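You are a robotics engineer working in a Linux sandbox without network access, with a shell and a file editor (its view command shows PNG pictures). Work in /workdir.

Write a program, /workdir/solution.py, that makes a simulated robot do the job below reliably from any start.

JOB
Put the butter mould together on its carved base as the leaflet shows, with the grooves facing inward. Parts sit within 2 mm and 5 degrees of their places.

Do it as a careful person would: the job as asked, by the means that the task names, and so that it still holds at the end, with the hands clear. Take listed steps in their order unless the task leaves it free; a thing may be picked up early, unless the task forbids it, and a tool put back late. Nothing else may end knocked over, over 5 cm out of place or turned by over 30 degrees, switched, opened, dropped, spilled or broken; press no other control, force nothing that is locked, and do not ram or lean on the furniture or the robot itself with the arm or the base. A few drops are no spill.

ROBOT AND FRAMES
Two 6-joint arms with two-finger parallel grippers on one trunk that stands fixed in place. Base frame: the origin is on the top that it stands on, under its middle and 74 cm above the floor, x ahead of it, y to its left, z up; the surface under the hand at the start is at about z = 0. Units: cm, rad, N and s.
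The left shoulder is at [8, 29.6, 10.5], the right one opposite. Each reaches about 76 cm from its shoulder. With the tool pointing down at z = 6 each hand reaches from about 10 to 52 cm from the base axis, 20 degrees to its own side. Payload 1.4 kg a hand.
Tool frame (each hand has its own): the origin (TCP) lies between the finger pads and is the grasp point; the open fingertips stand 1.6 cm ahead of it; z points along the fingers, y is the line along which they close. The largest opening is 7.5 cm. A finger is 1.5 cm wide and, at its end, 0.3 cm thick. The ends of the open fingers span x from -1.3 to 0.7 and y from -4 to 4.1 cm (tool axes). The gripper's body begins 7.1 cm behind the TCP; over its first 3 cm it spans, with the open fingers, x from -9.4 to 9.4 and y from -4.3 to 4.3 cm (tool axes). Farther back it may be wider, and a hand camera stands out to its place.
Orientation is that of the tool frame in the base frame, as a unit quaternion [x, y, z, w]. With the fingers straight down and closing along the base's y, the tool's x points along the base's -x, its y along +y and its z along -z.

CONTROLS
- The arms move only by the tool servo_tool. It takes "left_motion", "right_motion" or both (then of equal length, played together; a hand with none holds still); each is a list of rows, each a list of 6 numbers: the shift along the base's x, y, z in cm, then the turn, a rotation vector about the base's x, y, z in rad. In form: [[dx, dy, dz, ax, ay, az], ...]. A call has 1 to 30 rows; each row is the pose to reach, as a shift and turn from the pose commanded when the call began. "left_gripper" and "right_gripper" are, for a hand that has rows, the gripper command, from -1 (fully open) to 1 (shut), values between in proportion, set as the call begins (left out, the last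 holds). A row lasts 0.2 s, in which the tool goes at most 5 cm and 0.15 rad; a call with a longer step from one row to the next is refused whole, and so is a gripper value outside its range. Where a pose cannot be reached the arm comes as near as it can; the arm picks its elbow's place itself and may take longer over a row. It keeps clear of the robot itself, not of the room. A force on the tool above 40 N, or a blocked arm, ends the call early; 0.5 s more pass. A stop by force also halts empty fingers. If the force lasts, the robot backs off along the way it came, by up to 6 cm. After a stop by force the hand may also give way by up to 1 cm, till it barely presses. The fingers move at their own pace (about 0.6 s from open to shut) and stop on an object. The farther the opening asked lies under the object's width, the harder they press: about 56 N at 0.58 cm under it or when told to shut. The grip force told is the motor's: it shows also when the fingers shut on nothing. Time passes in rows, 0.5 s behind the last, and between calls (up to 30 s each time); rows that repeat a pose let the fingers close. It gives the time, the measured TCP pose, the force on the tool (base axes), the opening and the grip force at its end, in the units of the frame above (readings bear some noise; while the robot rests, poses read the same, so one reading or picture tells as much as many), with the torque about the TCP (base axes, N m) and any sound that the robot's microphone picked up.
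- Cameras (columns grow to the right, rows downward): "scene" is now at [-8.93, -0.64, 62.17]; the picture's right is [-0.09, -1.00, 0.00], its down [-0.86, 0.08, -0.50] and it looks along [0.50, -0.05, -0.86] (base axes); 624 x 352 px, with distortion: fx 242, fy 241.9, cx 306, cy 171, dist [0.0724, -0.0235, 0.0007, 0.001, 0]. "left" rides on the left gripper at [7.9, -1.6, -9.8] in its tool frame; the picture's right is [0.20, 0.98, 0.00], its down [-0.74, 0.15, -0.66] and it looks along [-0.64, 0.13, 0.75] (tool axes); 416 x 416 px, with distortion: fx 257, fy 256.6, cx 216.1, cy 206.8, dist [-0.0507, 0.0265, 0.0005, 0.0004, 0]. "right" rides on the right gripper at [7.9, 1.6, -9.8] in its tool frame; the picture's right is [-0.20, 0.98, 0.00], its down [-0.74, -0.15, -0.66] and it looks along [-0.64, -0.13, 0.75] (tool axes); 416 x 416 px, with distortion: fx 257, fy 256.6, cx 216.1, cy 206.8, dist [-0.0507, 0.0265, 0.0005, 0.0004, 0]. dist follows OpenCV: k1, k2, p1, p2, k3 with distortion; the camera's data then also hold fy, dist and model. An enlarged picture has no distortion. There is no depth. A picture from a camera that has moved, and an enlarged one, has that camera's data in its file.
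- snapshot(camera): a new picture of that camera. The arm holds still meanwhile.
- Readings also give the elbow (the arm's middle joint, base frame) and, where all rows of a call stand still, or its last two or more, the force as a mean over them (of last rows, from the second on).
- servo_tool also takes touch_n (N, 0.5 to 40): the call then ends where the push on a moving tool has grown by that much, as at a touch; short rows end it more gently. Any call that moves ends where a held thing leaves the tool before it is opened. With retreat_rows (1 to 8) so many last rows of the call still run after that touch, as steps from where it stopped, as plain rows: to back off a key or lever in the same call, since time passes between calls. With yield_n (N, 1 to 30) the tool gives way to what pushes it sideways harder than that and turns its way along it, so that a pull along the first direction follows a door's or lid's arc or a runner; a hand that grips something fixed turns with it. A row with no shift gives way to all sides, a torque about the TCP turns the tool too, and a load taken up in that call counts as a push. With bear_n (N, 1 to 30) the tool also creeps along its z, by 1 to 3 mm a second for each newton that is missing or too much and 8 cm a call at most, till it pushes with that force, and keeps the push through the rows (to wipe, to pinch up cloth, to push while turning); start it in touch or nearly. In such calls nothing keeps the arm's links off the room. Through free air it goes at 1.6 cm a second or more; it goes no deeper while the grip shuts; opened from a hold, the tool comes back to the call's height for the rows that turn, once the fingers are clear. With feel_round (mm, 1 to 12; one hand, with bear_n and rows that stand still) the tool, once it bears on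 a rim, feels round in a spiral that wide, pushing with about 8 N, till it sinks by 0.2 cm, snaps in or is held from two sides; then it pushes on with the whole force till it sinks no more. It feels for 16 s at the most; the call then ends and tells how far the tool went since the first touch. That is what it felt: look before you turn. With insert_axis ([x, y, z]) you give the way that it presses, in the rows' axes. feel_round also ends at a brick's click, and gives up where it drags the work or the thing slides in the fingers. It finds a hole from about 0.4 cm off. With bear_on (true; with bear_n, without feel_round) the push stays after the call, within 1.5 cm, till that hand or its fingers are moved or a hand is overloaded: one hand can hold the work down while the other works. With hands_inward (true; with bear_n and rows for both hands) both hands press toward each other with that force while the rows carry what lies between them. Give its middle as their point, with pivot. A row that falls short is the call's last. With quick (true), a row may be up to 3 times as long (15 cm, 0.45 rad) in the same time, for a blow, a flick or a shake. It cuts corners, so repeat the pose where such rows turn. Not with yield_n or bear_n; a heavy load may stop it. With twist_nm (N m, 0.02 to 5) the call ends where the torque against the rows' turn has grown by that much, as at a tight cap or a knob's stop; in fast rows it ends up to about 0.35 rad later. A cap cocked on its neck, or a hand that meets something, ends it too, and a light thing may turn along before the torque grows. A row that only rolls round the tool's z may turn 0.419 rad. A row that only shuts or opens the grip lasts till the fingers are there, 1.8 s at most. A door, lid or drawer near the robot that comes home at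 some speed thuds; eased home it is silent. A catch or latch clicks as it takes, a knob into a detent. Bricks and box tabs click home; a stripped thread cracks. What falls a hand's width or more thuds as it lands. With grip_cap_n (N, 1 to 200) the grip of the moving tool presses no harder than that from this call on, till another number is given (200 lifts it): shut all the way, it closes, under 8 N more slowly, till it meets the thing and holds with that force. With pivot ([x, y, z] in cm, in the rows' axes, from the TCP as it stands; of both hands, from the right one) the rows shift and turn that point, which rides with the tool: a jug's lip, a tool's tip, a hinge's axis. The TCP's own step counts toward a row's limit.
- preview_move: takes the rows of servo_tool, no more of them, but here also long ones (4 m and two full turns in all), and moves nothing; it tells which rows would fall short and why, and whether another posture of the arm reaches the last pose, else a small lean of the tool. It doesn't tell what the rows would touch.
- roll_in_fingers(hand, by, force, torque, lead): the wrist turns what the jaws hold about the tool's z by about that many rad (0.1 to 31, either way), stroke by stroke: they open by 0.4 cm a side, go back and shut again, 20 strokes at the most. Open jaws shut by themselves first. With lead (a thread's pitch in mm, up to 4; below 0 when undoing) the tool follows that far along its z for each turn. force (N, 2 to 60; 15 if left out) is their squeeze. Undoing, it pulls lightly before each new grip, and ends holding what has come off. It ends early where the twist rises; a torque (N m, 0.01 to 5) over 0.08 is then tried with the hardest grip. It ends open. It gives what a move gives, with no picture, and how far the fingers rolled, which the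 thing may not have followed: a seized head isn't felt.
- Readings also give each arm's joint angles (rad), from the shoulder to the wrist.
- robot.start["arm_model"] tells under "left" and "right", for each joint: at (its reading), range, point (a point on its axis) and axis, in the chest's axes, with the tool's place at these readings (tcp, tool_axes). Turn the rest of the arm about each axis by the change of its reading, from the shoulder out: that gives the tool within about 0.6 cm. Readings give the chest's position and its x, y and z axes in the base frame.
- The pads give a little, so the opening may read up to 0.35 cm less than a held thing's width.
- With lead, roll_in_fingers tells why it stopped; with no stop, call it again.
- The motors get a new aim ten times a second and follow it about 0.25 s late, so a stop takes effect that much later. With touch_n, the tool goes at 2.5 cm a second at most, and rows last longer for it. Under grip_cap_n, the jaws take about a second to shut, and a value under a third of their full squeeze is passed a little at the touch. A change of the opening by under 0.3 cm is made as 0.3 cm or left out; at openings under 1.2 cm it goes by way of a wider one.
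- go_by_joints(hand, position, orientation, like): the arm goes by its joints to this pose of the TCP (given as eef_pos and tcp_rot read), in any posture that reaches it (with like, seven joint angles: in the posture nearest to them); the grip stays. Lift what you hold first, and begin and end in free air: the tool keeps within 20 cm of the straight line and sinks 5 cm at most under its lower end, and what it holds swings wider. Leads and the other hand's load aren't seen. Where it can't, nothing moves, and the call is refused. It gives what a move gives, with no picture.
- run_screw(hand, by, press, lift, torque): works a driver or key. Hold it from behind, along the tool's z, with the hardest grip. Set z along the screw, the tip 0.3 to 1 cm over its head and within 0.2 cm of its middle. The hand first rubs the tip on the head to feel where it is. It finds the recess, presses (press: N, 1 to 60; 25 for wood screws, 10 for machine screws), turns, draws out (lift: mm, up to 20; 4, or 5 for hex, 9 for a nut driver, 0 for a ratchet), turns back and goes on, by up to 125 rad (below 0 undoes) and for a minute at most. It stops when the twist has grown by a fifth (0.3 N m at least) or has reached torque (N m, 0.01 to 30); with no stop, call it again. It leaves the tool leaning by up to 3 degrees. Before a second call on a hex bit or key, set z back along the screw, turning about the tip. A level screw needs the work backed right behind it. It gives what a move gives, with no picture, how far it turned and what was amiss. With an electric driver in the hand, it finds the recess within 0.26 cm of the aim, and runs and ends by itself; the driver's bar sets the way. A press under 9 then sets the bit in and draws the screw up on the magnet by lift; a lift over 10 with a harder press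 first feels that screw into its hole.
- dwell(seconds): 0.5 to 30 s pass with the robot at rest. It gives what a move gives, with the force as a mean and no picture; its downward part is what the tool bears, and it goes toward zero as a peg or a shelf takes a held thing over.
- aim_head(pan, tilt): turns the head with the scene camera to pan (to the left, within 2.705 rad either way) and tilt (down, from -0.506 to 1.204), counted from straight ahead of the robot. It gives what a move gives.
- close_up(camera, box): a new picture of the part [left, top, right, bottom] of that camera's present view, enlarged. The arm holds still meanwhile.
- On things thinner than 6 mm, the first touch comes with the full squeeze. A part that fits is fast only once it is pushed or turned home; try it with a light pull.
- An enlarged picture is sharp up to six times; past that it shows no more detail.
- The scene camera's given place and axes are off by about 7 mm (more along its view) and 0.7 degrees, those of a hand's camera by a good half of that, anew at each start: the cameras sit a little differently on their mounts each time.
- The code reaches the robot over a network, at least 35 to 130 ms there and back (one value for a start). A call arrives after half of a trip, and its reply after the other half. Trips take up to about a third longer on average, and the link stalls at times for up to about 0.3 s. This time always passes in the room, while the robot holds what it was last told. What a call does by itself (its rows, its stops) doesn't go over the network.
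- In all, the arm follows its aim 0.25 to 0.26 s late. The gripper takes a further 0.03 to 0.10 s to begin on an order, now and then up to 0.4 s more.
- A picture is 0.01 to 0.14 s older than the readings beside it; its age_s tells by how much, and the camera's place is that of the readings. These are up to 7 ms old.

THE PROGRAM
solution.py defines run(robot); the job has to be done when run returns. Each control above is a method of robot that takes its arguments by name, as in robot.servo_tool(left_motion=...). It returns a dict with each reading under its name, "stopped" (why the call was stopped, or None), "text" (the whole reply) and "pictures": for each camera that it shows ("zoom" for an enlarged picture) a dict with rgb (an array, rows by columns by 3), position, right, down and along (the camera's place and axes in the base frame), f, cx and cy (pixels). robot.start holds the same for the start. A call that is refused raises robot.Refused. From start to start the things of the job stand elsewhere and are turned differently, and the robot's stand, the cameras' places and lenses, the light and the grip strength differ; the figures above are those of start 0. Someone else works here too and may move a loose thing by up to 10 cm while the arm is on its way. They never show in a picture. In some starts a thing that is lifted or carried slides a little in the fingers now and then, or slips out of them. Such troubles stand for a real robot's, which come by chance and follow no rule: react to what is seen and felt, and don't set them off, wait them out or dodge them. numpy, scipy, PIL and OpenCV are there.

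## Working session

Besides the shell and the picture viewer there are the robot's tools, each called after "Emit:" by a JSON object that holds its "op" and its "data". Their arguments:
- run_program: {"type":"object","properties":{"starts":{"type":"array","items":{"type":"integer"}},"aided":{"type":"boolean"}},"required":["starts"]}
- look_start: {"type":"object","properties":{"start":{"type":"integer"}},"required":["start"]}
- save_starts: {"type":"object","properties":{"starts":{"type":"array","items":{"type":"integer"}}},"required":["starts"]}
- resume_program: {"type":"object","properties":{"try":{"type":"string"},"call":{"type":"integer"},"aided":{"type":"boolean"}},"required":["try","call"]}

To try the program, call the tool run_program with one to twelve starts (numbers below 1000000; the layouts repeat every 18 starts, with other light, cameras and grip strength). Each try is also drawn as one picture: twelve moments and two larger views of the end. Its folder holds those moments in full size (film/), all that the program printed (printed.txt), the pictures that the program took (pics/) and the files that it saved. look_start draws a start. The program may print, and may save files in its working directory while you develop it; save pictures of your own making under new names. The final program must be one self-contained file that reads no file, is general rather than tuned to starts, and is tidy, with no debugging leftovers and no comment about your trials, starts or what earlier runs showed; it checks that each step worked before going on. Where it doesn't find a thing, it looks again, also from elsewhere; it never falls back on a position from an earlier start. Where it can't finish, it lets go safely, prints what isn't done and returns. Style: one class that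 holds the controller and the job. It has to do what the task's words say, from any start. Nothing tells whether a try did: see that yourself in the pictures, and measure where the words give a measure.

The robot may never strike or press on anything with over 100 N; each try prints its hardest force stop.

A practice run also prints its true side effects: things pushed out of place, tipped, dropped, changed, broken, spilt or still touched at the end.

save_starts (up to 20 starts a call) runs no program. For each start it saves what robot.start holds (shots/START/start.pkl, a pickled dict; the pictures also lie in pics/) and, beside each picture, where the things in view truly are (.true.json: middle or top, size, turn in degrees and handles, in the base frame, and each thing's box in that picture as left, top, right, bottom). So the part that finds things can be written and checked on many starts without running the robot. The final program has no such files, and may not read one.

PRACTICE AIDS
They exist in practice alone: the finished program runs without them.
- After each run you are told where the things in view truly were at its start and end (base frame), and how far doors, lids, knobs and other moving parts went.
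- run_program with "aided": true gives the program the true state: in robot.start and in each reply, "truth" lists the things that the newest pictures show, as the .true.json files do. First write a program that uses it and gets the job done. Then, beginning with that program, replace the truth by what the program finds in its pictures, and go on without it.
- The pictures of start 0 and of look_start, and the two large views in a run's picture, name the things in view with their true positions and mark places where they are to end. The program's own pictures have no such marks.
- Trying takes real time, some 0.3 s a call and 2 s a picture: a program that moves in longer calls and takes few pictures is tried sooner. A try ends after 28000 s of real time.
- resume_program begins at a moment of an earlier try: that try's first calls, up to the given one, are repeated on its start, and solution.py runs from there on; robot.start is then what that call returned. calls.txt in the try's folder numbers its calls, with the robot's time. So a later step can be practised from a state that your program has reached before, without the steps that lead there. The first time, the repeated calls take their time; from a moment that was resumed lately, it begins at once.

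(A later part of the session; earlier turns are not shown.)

View /workdir/tmp/m.jpg

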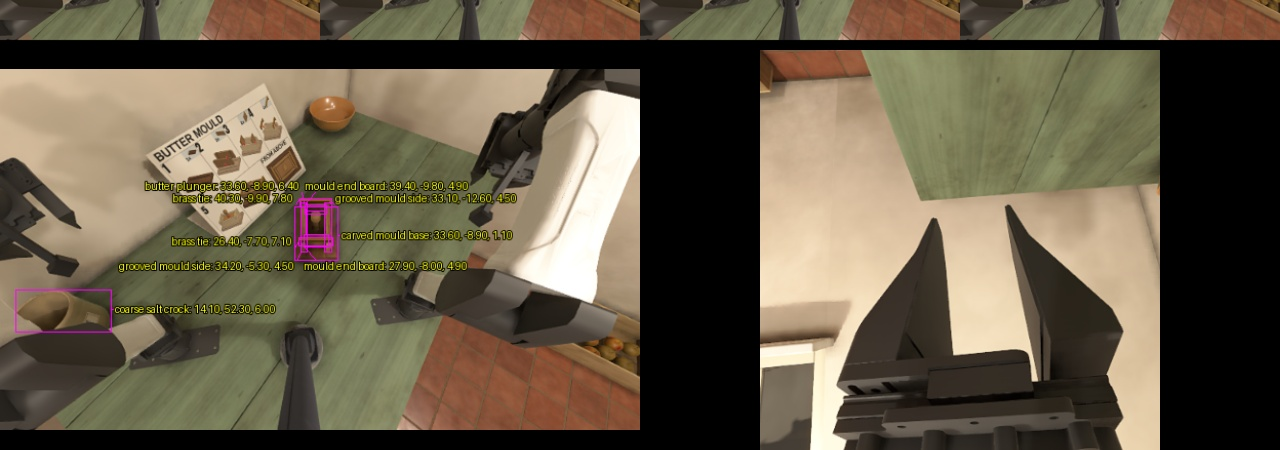

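```bash
cd /workdir && ls && wc -l src/*.py && cat build.py && cat harness.py
```

```text
__pycache__
build.py
built.py
check.py
dev.py
ed.py
exp_lib.py
harness.py
mont.py
pics
runs
shots
show.sh
solution.py
src
start0
tmp
   84 src/a_math.py
   60 src/b_shapes.py
  346 src/c_vision.py
  113 src/d_arm.py
   76 src/e_room.py
  118 src/f_parts.py
   47 src/g_hand.py
   92 src/h_grips.py
  190 src/m_core.py
  173 src/n_survey.py
  158 src/o_plan.py
  141 src/p_look.py
  268 src/q_job.py
 1866 total
"""python3 build.py [final|dev|<TestClass>]: built.py = the core; solution.py = core + run (final) or core + harness."""
import glob,sys,re
def source(): return ''.join(open(f).read() for f in sorted(glob.glob('/workdir/src/*.py')))
if __name__=='__main__':
    core=source(); open('/workdir/built.py','w').write(core)
    mode=sys.argv[1] if sys.argv[1:] else 'Dev'
    if mode=='final':
        core=re.sub(r'\n    def (note|trace|trace_seat)\(self, \*_\):\n        pass\n','',core)
        core=re.sub(r'\n +self\.(note|trace|trace_seat)\(.*','',core)
        out=core+'\n\ndef run(robot):\n    MouldBuilder(robot).build()\n'
    else:
        out=core+open('/workdir/harness.py').read().split('#TAIL')[1]+f'\ndef run(robot): go(robot,({mode},)[int(robot.start["pictures"]["scene"]["rgb"].sum())%len(({mode},))])\n'
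    open('/workdir/solution.py','w').write(out)
"""Development wrapper: logs calls, draws overlays."""
import sys
sys.path.insert(0,'/workdir')
from built import *
#TAIL
import pickle,time,traceback
np.set_printoptions(precision=2,suppress=True,linewidth=170)
def draw_marks(marks,scale):
    im=cv2.resize(marks.view.rgb,None,fx=scale,fy=scale,interpolation=cv2.INTER_CUBIC)
    for p,o,me in zip(marks.pixels,marks.open,marks.met):
        c=(90,90,255) if not o else (0,255,0) if me else (255,0,0)
        cv2.circle(im,tuple(np.round(((p+.5)*scale-.5)*8).astype(int)),8,c,-1,cv2.LINE_AA,3)
    return im
class Log:
    def __init__(s,r): s.r=r; s.start=r.start; s.Refused=r.Refused; s.log=[('start',{},r.start)]
    def __getattr__(s,n):
        def f(**kw):
            x=getattr(s.r,n)(**kw); s.log.append((n,kw,x)); return x
        return f
def fmt(g): return '['+' '.join(f'{v*10:.1f}' for v in g[:3])+' | '+' '.join(f'{np.degrees(v):.2f}' for v in g[3:])+']'
class Dev(MouldBuilder):
    out=None; count=0; folder='.'
    def say(s,*a):
        if s.out is None: s.out=open(s.folder+'/dev.txt','w')
        n=s.robot.i-1 if hasattr(type(s.robot),'replay') else len(s.robot.log)-1
        print(n,f"{s.readings['time']:.0f}s",*a,file=s.out,flush=True)
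    def note(s,arm,result,rough):
        s.count+=1
        hand=result.links[0]
        txt=f"  look{s.count} {arm.name[0]} sw={rough:.2f} hand{fmt(gap(hand.child.pose,hand.expected))} st={hand.strain:.1f} "
        txt+=' '.join(f"{p.kind}:{support(result,[p])[0]},{support(result,[p])[1]:.2f}" for p in s.parts if support(result,[p])[0]>10)
        if arm.load is not None: txt+=' load'+fmt(gap(inverse(hand.child.pose)@arm.load.pose@pose(carry(inverse(arm.load.in_hand),PAD)),arm.load.in_hand@pose(carry(inverse(arm.load.in_hand),PAD))))
        s.say(txt)
        ims=[draw_marks(m,2 if m.view.size[0]==416 else 832/352*.6) for m in result.found]
        if ims:
            h=max(i.shape[0] for i in ims)
            cv2.imwrite(f'{s.folder}/look{s.count:03d}.jpg',np.hstack([np.pad(i,((0,h-i.shape[0]),(0,0),(0,0))) for i in ims])[...,::-1])
    def look(s,arm,subject,*a,**k):
        if not hasattr(s,'snaps'): s.snaps={}
        n=s.robot.i-1 if hasattr(type(s.robot),'replay') else len(s.robot.log)-1
        w=s.head.wide; head=Record(**{**vars(s.head),'wide':None}); head.wide=Record(carrier=head,mount=w.mount,size=w.size,focal=w.focal,centre=w.centre,lens=w.lens)
        s.snaps[s.count+1]=pickle.dumps((n,s.parts,s.arms,head,s.room,arm,subject,a,{k:v for k,v in s.readings.items() if k!='pictures'}))
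        return super().look(arm,subject,*a,**k)
    def trace(s,what,arm,goal):
        g=gap(s.tool(arm),goal)
        if arm.load is not None:
            g=gap(arm.load.pose,goal@arm.load.in_hand); R=s.base().pose[:3,:3]; g=np.r_[g[:3]@R,g[3:]@R]
        s.say(what,fmt(g),'F',s.readings[arm.name+'_force'],'w',s.width(arm))
    def trace_seat(s,part,seen,share):
        m=pose(part.shape.bounds.mean(0)); s.say('seat',part.kind,seen,f'{share:.2f}',fmt(gap(part.rest@m,nearest(part.kind,part.seat,part.rest)@m)))
    def plan(s,part,seats,arms,margin,direct=True):
        o=super().plan(part,seats,arms,margin,direct)
        if o.cost==np.inf: s.say('plan',part.kind,'none'); return o
        s.say(f"plan {part.kind} at {part.pose[:2,3]} n={len(seats)} {o.arm.name} cost {o.cost:.1f} slant {np.degrees(np.arccos(np.clip(-o.grip[2,2],-1,1))):.0f} twist {np.degrees(gap(o.tool,part.pose@o.grip)[5]):.0f} pad {carry(o.grip,PAD)} ->",'seat' if o.seat is not None else 'rest',o.goal[:3,3])
        return o
    def report(s,t):
        s.say('TROUBLE',t); print(len(s.robot.log)-1,t)
    def survey(s):
        try: super().survey()
        finally: s.say('survey:',' '.join(f"{p.kind}({middle_of(p)[0]:.1f},{middle_of(p)[1]:.1f},{middle_of(p)[2]:.1f})"+('S' if p.seat is not None else '' if p.pose[2,2]>.99 else f'T{np.degrees(np.arccos(p.pose[2,2])):.0f}') for p in s.parts))
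class Drop(Dev):
    """Lets each kind of part fall once, soon after it is taken."""
    kinds=('side','board','tie','plunger'); top=7
    def take(s,part,seats):
        arm=super().take(part,seats)
        if not hasattr(s,'dropped'): s.dropped=set(); s.luck=np.random.default_rng(int(s.robot.start['pictures']['scene']['rgb'].sum()))
        if part.kind in s.kinds and part.kind not in s.dropped and (s.luck.random()<.5 or len(s.free_seats(part.kind))==1):
            s.dropped.add(part.kind)
            h=s.luck.uniform(1,s.top); step=np.r_[s.luck.normal(0,1,2),0,s.luck.normal(0,.15,3)]
            try: s.lift(arm,h); s.glide(arm,nudge(s.tool(arm),step))
            except RuntimeError: pass
            s.say('TEST drop',part.kind,round(h+2,1)); s.set_opening(arm,part.width+1); s.lift(arm,4); s.set_opening(arm,0)
        return arm
class Fall(Dev):
    """Lets the first part of each kind fall from about 10 cm, a little way toward the base."""
    def take(s,part,seats):
        arm=super().take(part,seats)
        if not hasattr(s,'dropped'): s.dropped=set(); s.luck=np.random.default_rng(int(s.robot.start['pictures']['scene']['rgb'].sum()))
        if part.kind!='base' and part.kind not in s.dropped:
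            s.dropped.add(part.kind)
            h=s.luck.uniform(6,10); way=unit((s.base().pose[:3,3]-part.pose[:3,3])*(1,1,0))*s.luck.uniform(0,6)
            try: s.lift(arm,h); s.glide(arm,nudge(s.tool(arm),np.r_[way,s.luck.normal(0,.1,3)]))
            except RuntimeError: pass
            s.say('TEST drop',part.kind,round(h+2,1)); s.set_opening(arm,part.width+1); s.lift(arm,3); s.set_opening(arm,0)
        return arm
    def report(s,t):
        super().report(t); s.same=getattr(s,'same',0)+1 if 'cannot find' in str(t) or 'no way' in str(t) else 0
        if s.same>=3: raise KeyError('stuck')
class Shift(Dev):
    """Spoils the beliefs: as if parts or the base had been moved, and as if loads had slid."""
    def dice(s):
        if not hasattr(s,'luck'): s.luck=np.random.default_rng(int(s.robot.start['pictures']['scene']['rgb'].sum())); s.done=set()
        return s.luck
    def once(s,key,p):
        r=s.dice().random()<p and key not in s.done
        if r: s.done.add(key)
        return r
    def move(s,part):
        d=turn(Z*s.luck.uniform(0,7))@X*s.luck.uniform(1,9); m=pose(d)@swing(middle_of(part),Z*s.luck.normal(0,.2)*(s.luck.random()<.5))
        s.say('TEST move',part.kind,d)
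        part.pose=part.rest=m@part.pose
        if part.kind=='base':
            for p in s.parts:
                if p.on_base: p.pose=part.pose@p.rest
    def take(s,part,seats):
        if not part.on_base and s.once('m'+part.kind,.4): s.move(part)
        arm=super().take(part,seats)
        if part.kind!='base' and s.once('s'+part.kind,.6):
            step=(s.luck.normal(0,.3),0,s.luck.normal(0,.3)); a=s.luck.normal(0,.15)
            s.say('TEST slide',part.kind,np.array(step),round(np.degrees(a)))
            part.in_hand=pose(step)@swing(PAD,Y*a)@part.in_hand
        return arm
    def insert(s,arm,seat,goal):
        if s.once('b'+arm.load.kind,.3): s.move(s.base())
        return super().insert(arm,seat,goal)
class Undo(Dev):
    """Once the ties are on: as if a board were seen out of its seat. Then, the plunger never goes in."""
    def advance(s,kind):
        if kind=='plunger' and not hasattr(s,'undone'):
            s.undone=1; s.named('board')[0].seat=None; s.say('TEST unseat'); return
        return super().advance(kind)
class Quit(Dev):
    """Gives up while a part is held."""
    def insert(s,arm,seat,goal):
        if arm.load.kind=='board':
            s.travel(arm,s.raised(arm,s.base().pose@lifted(goal,7)@inverse(arm.load.in_hand),s.base()))
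            s.give_up(); raise KeyError('quit')
        return super().insert(arm,seat,goal)
def go(robot,cls=Dev,job='build'):
    r=Log(robot); b=cls(r); t=time.time(); c=time.process_time()
    try: getattr(b,job)()
    except Exception: b.say(traceback.format_exc()); print(traceback.format_exc()[-400:])
    print('calls',len(r.log),'real',round(time.time()-t),'cpu',round(time.process_time()-c),'seated',sum(p.seat is not None for p in b.parts))
    pickle.dump(r.log,open('log.pkl','wb')); pickle.dump(getattr(b,'snaps',{}),open('snaps.pkl','wb'))
```

```bash
cd /workdir && cat src/q_job.py src/n_survey.py
```

```text
    # ------------------------------------------------------------ handling

    def aims(self, arm, tools):
        """The joint angles to command for the tool poses, with the arm's sag made up for."""
        angles = self.angles_for(arm, tools) + arm.sag
        if leeway(angles).min() < -0.05:
            raise RuntimeError(f"out of the {arm.name} arm's reach")
        return angles

    def play(self, arm, angles):
        """Plays small steps of the joints, after a move to the first posture if that is farther off."""
        angles, sag = np.clip(angles, LOW, HIGH), arm.sag
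        if norm((angles[0] - posture(arm.home, arm.aim)) * np.maximum(SWEEP, 30)) > 2.5:
            self.drive(arm, angles[0], 1.0)
        arm.sag = sag
        self.command(arm, chain(arm.home, angles)[:, 6])

    def glide(self, arm, goal, pace=1.0):
        """Moves the tool to the goal in a straight line."""
        start = self.tool(arm)
        step = gap(goal, start)
        count = min(int(max(norm(step[:3]), norm(step[3:]) * 20) / pace) + 2, 30)
        self.play(arm, self.aims(arm, np.array([blend(start, goal, (k + 1) / count) for k in range(count)])))

    def settle(self, arm, goal, size=1.0, free=False):
        """Works the joints to and fro round the goal, less and less, so that their friction lets them come to it."""
        angles = self.aims(arm, goal)
        self.play(arm, [angles + size * SHAKE * (1 - k / 8) * (-1) ** k for k in range(8) for _ in range(2)] + [angles])
        if free:
            arm.sag = 0.35 * arm.sag + 0.65 * np.clip(angles - self.angles(arm), -0.02, 0.02)

    def above(self, arm, tool):
        return self.tool(arm)[2, 3] - tool[2, 3]

    def lift(self, arm, height):
        """Raises the hand straight up, as far as the arm allows."""
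        tools = np.array([lifted(self.tool(arm), h) for h in np.linspace(0, height, 8)])
        within = np.cumprod(leeway(self.angles_for(arm, tools) + arm.sag) > 0.005).sum()
        if within > 1:
            self.glide(arm, tools[within - 1])

    def take(self, part, seats):
        choice = self.plan(part, seats, self.arms, 0.07)
        if choice.cost == np.inf:
            raise RuntimeError(f"no way to take the {part.kind}")
        arm, self.last_grip = choice.arm, choice
        for other in self.arms:
            if other is not arm:
                self.park(other)
        self.rise(arm)
        self.set_opening(arm, max(choice.opening, 5))
        self.travel(arm, self.raised(arm, choice.tool, part))
        self.watch()
        self.look(arm, part)
        choice = self.plan(part, seats, [arm], 0.04)
        if choice.cost == np.inf:
            raise RuntimeError(f"no way to take the {part.kind}")
        in_part = inverse(part.pose) @ choice.tool
        self.set_opening(arm, choice.opening)
        self.travel(arm, self.angles_for(arm, backed_off(choice.tool, HOVER)), 1.0, 0.0, 2.0)
        self.look(arm, part)
        self.glide(arm, backed_off(part.pose @ in_part, HOVER - 1))
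        self.glide(arm, part.pose @ in_part)
        self.settle(arm, part.pose @ in_part)
        self.trace('at grip', arm, part.pose @ in_part)
        self.set_opening(arm, 0)
        if abs(self.width(arm) - choice.width + 0.1) > 0.35:
            self.set_opening(arm, choice.opening)
            raise RuntimeError(f"the fingers missed the {part.kind}")
        height = DEPTHS[part.kind] + 1 if part.on_base else 2
        arm.load, part.width, part.in_hand = part, choice.width, inverse(choice.grip)
        part.on_base, part.seat, part.tries = False, None, 0
        self.lift(arm, height)
        return arm

    def trace(self, *_):
        pass

    def release(self, arm, spare):
        part, arm.load = arm.load, None
        part.in_hand = None
        self.set_opening(arm, min(part.width + spare, opening_for(part.width)))
        self.glide(arm, backed_off(self.tool(arm), HOVER))

    def put_down(self, arm, place):
        part = arm.load
        self.travel(arm, self.raised(arm, place @ inverse(part.in_hand)))
        self.watch()
        self.look(arm, part)
        self.travel(arm, self.angles_for(arm, lifted(place, 2.5) @ inverse(part.in_hand)), 1.0, 0.0, 2.0)
        self.look(arm, part)
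        self.lower(arm, place)
        self.look(arm, part)

    def let_go(self, arm):
        """Sets the load down on free table, by the arm's readings alone."""
        part, places = arm.load, self.resting_places(arm.load)
        place = places[self.rest_costs(arm, places, present_grip(part), 0.02).argmin()]
        self.rise(arm)
        self.travel(arm, self.raised(arm, place @ inverse(part.in_hand)))
        self.lower(arm, place)

    def lower(self, arm, place):
        """Sets the load on the table from close by."""
        part = arm.load
        self.glide(arm, lifted(place, 2) @ inverse(part.in_hand))
        for depth in (0.3, 0.8, 1.3):
            goal = lifted(place, -depth) @ inverse(part.in_hand)
            self.glide(arm, goal, 0.5)
            if self.above(arm, goal) > 0.4:
                break
        self.trace('put down', arm, place @ inverse(part.in_hand))
        part.pose = part.rest = on_table(part.kind, place[:3, :3], middle_of(part))
        self.release(arm, SPARE)

    def rim_offset(self, goal):
        """Once both sides stand: how far their upper rim is seen off its true place, beside the goal."""
        sides = [side for side in self.named("side") if side.seat is not None]
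        spots = [np.array([goal[0, 3], side.seat[1, 3], RIM]) for side in sides]
        offsets = [carry(side.rest @ inverse(side.seat), spot) - spot for side, spot in zip(sides, spots)]
        return np.mean(offsets, 0) * (1, 1, 0) if len(sides) == 2 else 0 * Z

    def insert(self, arm, seat, goal):
        """Sets the load into the seat, unless it proves to be held badly for that.

        A tie comes down a little outside its seat and slides in against the sides' steps.
        """
        part, base, depth = arm.load, self.base(), DEPTHS[arm.load.kind]
        outward = X * np.sign(goal[0, 3]) * 0.4 * (part.kind == "tie")

        def tool_at(height, shift=outward):
            return base.pose @ pose(shift + Z * height) @ goal @ inverse(part.in_hand)

        self.travel(arm, self.raised(arm, tool_at(depth + 1.2), base))
        self.watch()
        self.look(arm, base)
        self.travel(arm, self.angles_for(arm, tool_at(depth + 1.2)), 0.8, 0.0, 2.0)
        self.settle(arm, tool_at(depth + 1.2), free=True)
        self.look(arm, base)
        if self.seat_costs(arm, part, [goal], present_grip(part), 0.02).min() == np.inf:
            return
        for attempt in range(5):
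            shift = outward + self.chance.normal(0, 0.03 * attempt, 3) * (1, 1, 0)
            self.settle(arm, tool_at(depth + 0.45, shift + self.rim_offset(goal)), free=True)
            self.look(arm, base)
            self.trace('hover seen', arm, tool_at(depth + 0.45, shift + self.rim_offset(goal)))
            if self.enter(arm, tool_at(depth, shift + self.rim_offset(goal))) and self.push_home(arm, seat, tool_at, outward):
                break
            self.lift(arm, -self.above(arm, tool_at(depth + 0.8)))
        else:
            raise RuntimeError(f"the {part.kind} does not go in")
        part.on_base, part.seat, part.rest, part.pose = True, seat, goal, base.pose @ goal
        self.release(arm, 0.75)
        part.proofs += self.check_seat(part, self.look(arm, part, 0))

    def enter(self, arm, mouth):
        """Works the load down past the tool pose in which it meets the seat's mouth. Tells whether it went in."""
        angles = self.aims(arm, np.array([lifted(mouth, height) for height in np.linspace(0.4, -0.7, 20)]))
        self.play(arm, np.r_[angles + SHAKE * 0.8 * (-1) ** (np.arange(20)[:, None] // 2), angles[-1:]])
        self.trace('entered', arm, lifted(mouth, -0.7))
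        if self.above(arm, mouth) > -0.3:
            self.settle(arm, lifted(mouth, -0.7), 1.5)
            self.trace('wiggled', arm, lifted(mouth, -0.7))
        return self.above(arm, mouth) < -0.3

    def push_home(self, arm, seat, tool_at, outward):
        """Lowers a load that has entered its seat, as long as it follows. Tells whether the pictures show it there."""
        depth = DEPTHS[arm.load.kind]
        for height in np.linspace(depth - 0.7, -0.1, int(depth / 1.5) + 2)[1:]:
            self.glide(arm, tool_at(height), 0.4)
            if self.above(arm, tool_at(height)) > 1.2:
                return False
        for push in (0.4, 0.8):
            if outward.any() or push > 0.4:
                self.settle(arm, tool_at(-0.4 * push, -push * outward), 0.8)
            self.look(arm, self.base())
            self.trace('down seen', arm, tool_at(0, 0 * X))
            seen = inverse(self.base().pose) @ arm.load.pose
            error = misfit(arm.load.kind, seen, seat)
            if error < 2.5 if depth > 2 else error < 0.5 + push and seen[2, 3] - seat[2, 3] < 0.4:
                return True
        return False

    # ------------------------------------------------------------ the job

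    def free_seats(self, kind):
        return [seat for seat in SEATS[kind] if not any(part.seat is seat for part in self.parts)]

    def next_kind(self):
        return next((kind for kind in SEATS if self.free_seats(kind)), None)

    def choose(self, kind):
        """The next part to take, and the seats that it may go to. Parts of later steps come off the base first."""
        for later in itertools.takewhile(lambda other: other != kind, reversed(SEATS)):
            for part in self.named(later):
                if part.on_base:
                    return part, SEATS[later]
        loose, seats = [part for part in self.named(kind) if part.seat is None], self.free_seats(kind)
        if len(loose) == 1 or any(part.on_base for part in loose):
            return max(loose, key=lambda part: part.on_base), seats
        costs = np.minimum([[self.plan(part, [seat], self.arms, 0.07).cost for seat in seats] for part in loose], 100)
        index, seat = np.unravel_index((costs + 0.9 * costs[::-1, ::-1]).argmin(), (2, 2))
        return loose[index], [seats[seat]]

    def advance(self, kind):
        """Brings one part to its seat, or to a place on the table where it can be taken better."""
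        arm = next((arm for arm in self.arms if arm.load is not None), None)
        if arm is None:
            part, seats = self.choose(kind)
            arm = self.take(part, seats)
        else:
            part, seats = arm.load, self.free_seats(arm.load.kind)
            part.tries += 1
        choice = self.plan(part, seats, [arm], 0.02, part.kind == kind and part.tries < 2)
        if choice.cost == np.inf:
            raise RuntimeError(f"no way to bring the {part.kind} to its place")
        self.rise(arm)
        if choice.seat is None:
            self.put_down(arm, choice.goal)
        else:
            self.insert(arm, choice.seat, choice.goal)

    def withdraw(self):
        """Draws both hands up out of the work."""
        for arm in self.arms:
            if arm.load is not None and arm.load.kind == "base":
                self.lower(arm, arm.load.rest)
            elif self.room_now(arm, self.angles(arm)[None])[0] < 1:
                self.lift(arm, 3 if arm.load is None else DEPTHS[arm.load.kind] + 1)

    def give_up(self):
        """Sets down what the hands hold, draws them back and tells what is left to do."""
        for arm in self.arms * 3:
            try:
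                self.withdraw()
                if arm.load is not None:
                    self.let_go(arm)
                self.park(arm)
            except self.troubles as trouble:
                self.report(trouble)
        left = [f"{len(self.free_seats(kind))} x {kind}" for kind in SEATS if self.free_seats(kind)]
        print("Not done: " + (", ".join(left) or "the last check"))

    def build(self):
        for _ in range(ROUNDS):
            try:
                self.withdraw()
                self.survey()
                if self.next_kind() is None:
                    print("The butter mould is put together.")
                    return
                place = self.handier_place()
                if place is not None:
                    arm = self.take(self.base(), [inverse(self.base().pose) @ place])
                    self.lower(arm, place)
                    self.look(arm, self.base())
                for _ in range(20):
                    if self.next_kind() is not None:
                        self.advance(self.next_kind())
            except self.troubles as trouble:
                self.report(trouble)
                self.failed_grips += [self.last_grip] if self.last_grip else []
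                self.last_grip = None
        self.give_up()

    def report(self, trouble):
        print(trouble)

    # ------------------------------------------------------------ the scene camera

    def scene_view(self, picture):
        self.head.tint = table_tint(picture["rgb"], self.head.tint)
        return veil(make_view(picture, self.head, camera_pose(picture), self.head.tint), self.robot_blocks())

    def turn_head(self, pan):
        """A wide view, with the head turned by pan from where it looks at the work."""
        aim = np.add(self.head.aim, (pan, 0))
        if norm(aim - self.readings["head pan, tilt"]) > 0.02:
            self.readings = self.robot.aim_head(pan=float(aim[0]), tilt=float(aim[1]))
        picture = self.robot.snapshot(camera="scene")["pictures"]["scene"]
        if self.head.wide is not None:
            motion = camera_pose(picture) @ inverse(self.head.wide.mount)
            self.head.pose = motion @ self.head.pose @ inverse(motion)
        self.head.wide = self.scene_view(picture)
        return self.head.wide

    def head_link(self):
        return link(self.head, None, self.head.pose, (0.5, 0.5, 0.5, 0.01, 0.01, 0.01), self.head.wide.mount[:3, 3])

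    def zoom_box(self, box, power):
        """The box of the wide view, widened to the picture's proportions and enlarged by power at most."""
        size = self.head.wide.size
        span = size * np.clip(((box[2:] - box[:2] + 10) / size).max(), 1 / power, 1)
        corner = np.clip((box[:2] + box[2:] - span) / 2, 0, size - span)
        return np.r_[corner, corner + span].astype(int)

    def zoom(self, box):
        return self.scene_view(self.robot.close_up(camera="scene", box=box.tolist())["pictures"]["zoom"])

    def robot_blocks(self):
        return self.fixtures() + [piece for arm in self.arms for piece in self.body(arm)]

    def standing(self):
        return [part for part in self.parts if part.in_hand is None]

    def map_room(self):
        """Finds the table, the walls and the leaflet."""
        views = [self.turn_head(pan) for pan in (0.6, -0.6, 0)]
        layers = np.any([map_layers(view, self.robot_blocks()) for view in views], 0)
        layers[..., 1:] &= ~layers[..., :1]
        rim = table_outline(layers)
        self.table = cv2.fillConvexPoly(np.zeros(layers.shape[:2], np.uint8), rim, 1)
        self.room = find_walls(layers, rim) + find_leaflet(layers, self.table)
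        self.bare = cv2.morphologyEx(layers[..., 0].astype(np.uint8), cv2.MORPH_CLOSE, disc(2))
        self.bare &= cv2.erode(self.table, disc(6))

    def on_the_table(self, view):
        """Where the view looks at the table within the arms' reach, and not at the leaflet."""
        places = ground_point(view, np.dstack(np.meshgrid(*map(np.arange, view.size))), 2)
        cells = ((places[..., :2] - MAP_CORNER) / CELL).astype(np.float32)
        inside = cv2.remap(self.table, cells[..., 0], cells[..., 1], cv2.INTER_NEAREST) > 0
        near = np.min([np.linalg.norm(places - arm.home[:3, 3], axis=-1) for arm in self.arms], 0) < 82
        faces = [block(thing.pose, (-21, 21, 0, 1, 0.5, 30)) for thing in self.room if thing.pose[2, 2] < 0.99]
        loads = [block(arm.load.pose, (arm.load.shape.bounds.T + (-2, 2)).ravel()) for arm in self.arms if arm.load]
        return inside & near & (silhouette(view, faces + loads) == 0)

    def missing(self):
        return [kind for kind, count in COUNTS.items() if sum(part.kind == kind for part in self.parts) < count]

    def close_views(self, wide):
        """Enlarged views of all the wood and brass that the wide view shows on the table."""
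        tinted = (wide.red + 0.25 * wide.yellow > 0.17) & (wide.yellow > 0) & self.on_the_table(wide)
        boxes = []
        for patch in sorted(patches(wide, tinted, 4), key=lambda patch: -norm(patch.box[2:] - patch.box[:2])):
            if not any((box[:2] < patch.box[:2] - 4).all() and (box[2:] > patch.box[2:] + 4).all() for box in boxes):
                boxes.append(self.zoom_box(patch.box, 3.5))
        return [self.zoom(box) for box in boxes]

    def identify(self, views):
        """Adds the parts that the views show and that aren't known yet."""
        found, sought = [], {kind: SHAPES[kind] for kind in self.missing()}
        if self.riders:
            sought["base"] = loaded_base(self.riders)
        for view in views:
            region, tried = self.on_the_table(view), []
            for _ in range(8):
                fresh = [patch for patch in patches(view, wood_left(view, self.parts + found) & region, 5)
                         if in_frame(view, patch.box.reshape(2, 2), 1).all()
                         and not any(norm(patch.box - box) < 8 for box in tried)]
                if not fresh:
                    break
                tried.append(fresh[0].box)
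                part = spot(view, fresh[0], sought, self.parts + found)
                found += [part] if part else []
        for part in sorted(found, key=lambda part: (part.kind != "base", -part.share)):
            if part.kind in self.missing():
                part.shape = SHAPES[part.kind]
                self.parts.append(part)
            while part.kind == "base" and self.riders:
                self.parts.append(self.riders.pop())
                self.parts[-1].pose = part.pose @ self.parts[-1].rest

    def search_seats(self, views):
        """Adds a missing part that has fallen into its seat."""
        kind = self.next_kind()
        for seat in self.free_seats(kind) if kind in self.missing() and self.named("base") else ():
            part = new_part(kind, seat)
            part.on_base, part.seat = True, seat
            self.parts.append(part)
            seen, share = self.measure_seat(part, views)
            if seen > 25 and share > 0.8:
                return self.check_seat(part, views)
            self.forget(part)

    def refit(self, views, reaches):
        parts = self.standing()
        result = fit(views, parts, [self.head_link()] + [self.part_link(part) for part in parts], reaches, 4)
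        self.accept()
        return result

    def gone(self, wide):
        """The parts in whose places the wide view shows the table."""
        table = np.hypot(wide.red, wide.yellow) < 0.11
        masks = [(part, silhouette(wide, [part]) > 0) for part in self.standing()]
        return [part for part, mask in masks if (table & mask).sum() > (0.25 if part.kind == "base" else 0.55) * mask.sum()]

    def watch(self):
        for part in self.gone(self.turn_head(0)):
            raise RuntimeError(f"a {part.kind} has been moved")

    def forget_moved(self, wide, views):
        """Forgets the parts that the pictures don't show in their places.

        It takes more to doubt a part that a hand's camera has clearly shown in its seat.
        """
        for part in sorted(self.gone(wide), key=lambda part: part.kind != "base"):
            self.forget(part)
        result = self.refit(views, (6, 4, 3, 2))
        for part in self.standing():
            if part.seat is None and doubted(result, part, 0.55):
                self.forget(part)
        for part in [part for part in self.parts if part.seat is not None]:
            unclear = doubted(result, part, CLEAN_FIT[part.kind] - 0.2 * part.proofs)
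            if unclear or misfit(part.kind, part.rest, part.seat) > 1 + 0.2 * part.proofs:
                self.check_seat(part, views)

    def forget(self, part):
        """Drops what is known of a part's place. Parts that are seated on a forgotten base are kept as its riders."""
        if part.kind == "base":
            self.riders += [other for other in self.parts if other.seat is not None]
            self.parts = [other for other in self.parts if not other.on_base]
        self.parts = [other for other in self.parts if other is not part]

    def survey(self):
        """Clears the view and finds all the parts."""
        for arm in self.arms:
            if self.table is None:
                self.drive(arm, FOLDED + np.eye(6)[0] * self.angles(arm)[0])
        for arm in self.arms:
            self.park(arm)
            if arm.lost:
                arm.root, arm.bias, arm.doubt, arm.lost = arm.home, np.zeros(6), FIRST_DOUBT, False
        if self.table is None:
            self.map_room()
        for pan in (0, 0.5, -0.5):
            wide = self.turn_head(pan)
            views = self.close_views(wide)
            self.forget_moved(wide, views)
            self.identify(views)
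            self.refit(views, (3, 2, 2))
            self.search_seats(views)
            if not self.missing():
                break
        else:
            self.riders = self.riders[:-1]
            raise RuntimeError("cannot find: " + ", ".join(self.missing()))
        if pan:
            self.turn_head(0)
        if self.first_place is None:
            self.first_place = self.base().pose
```

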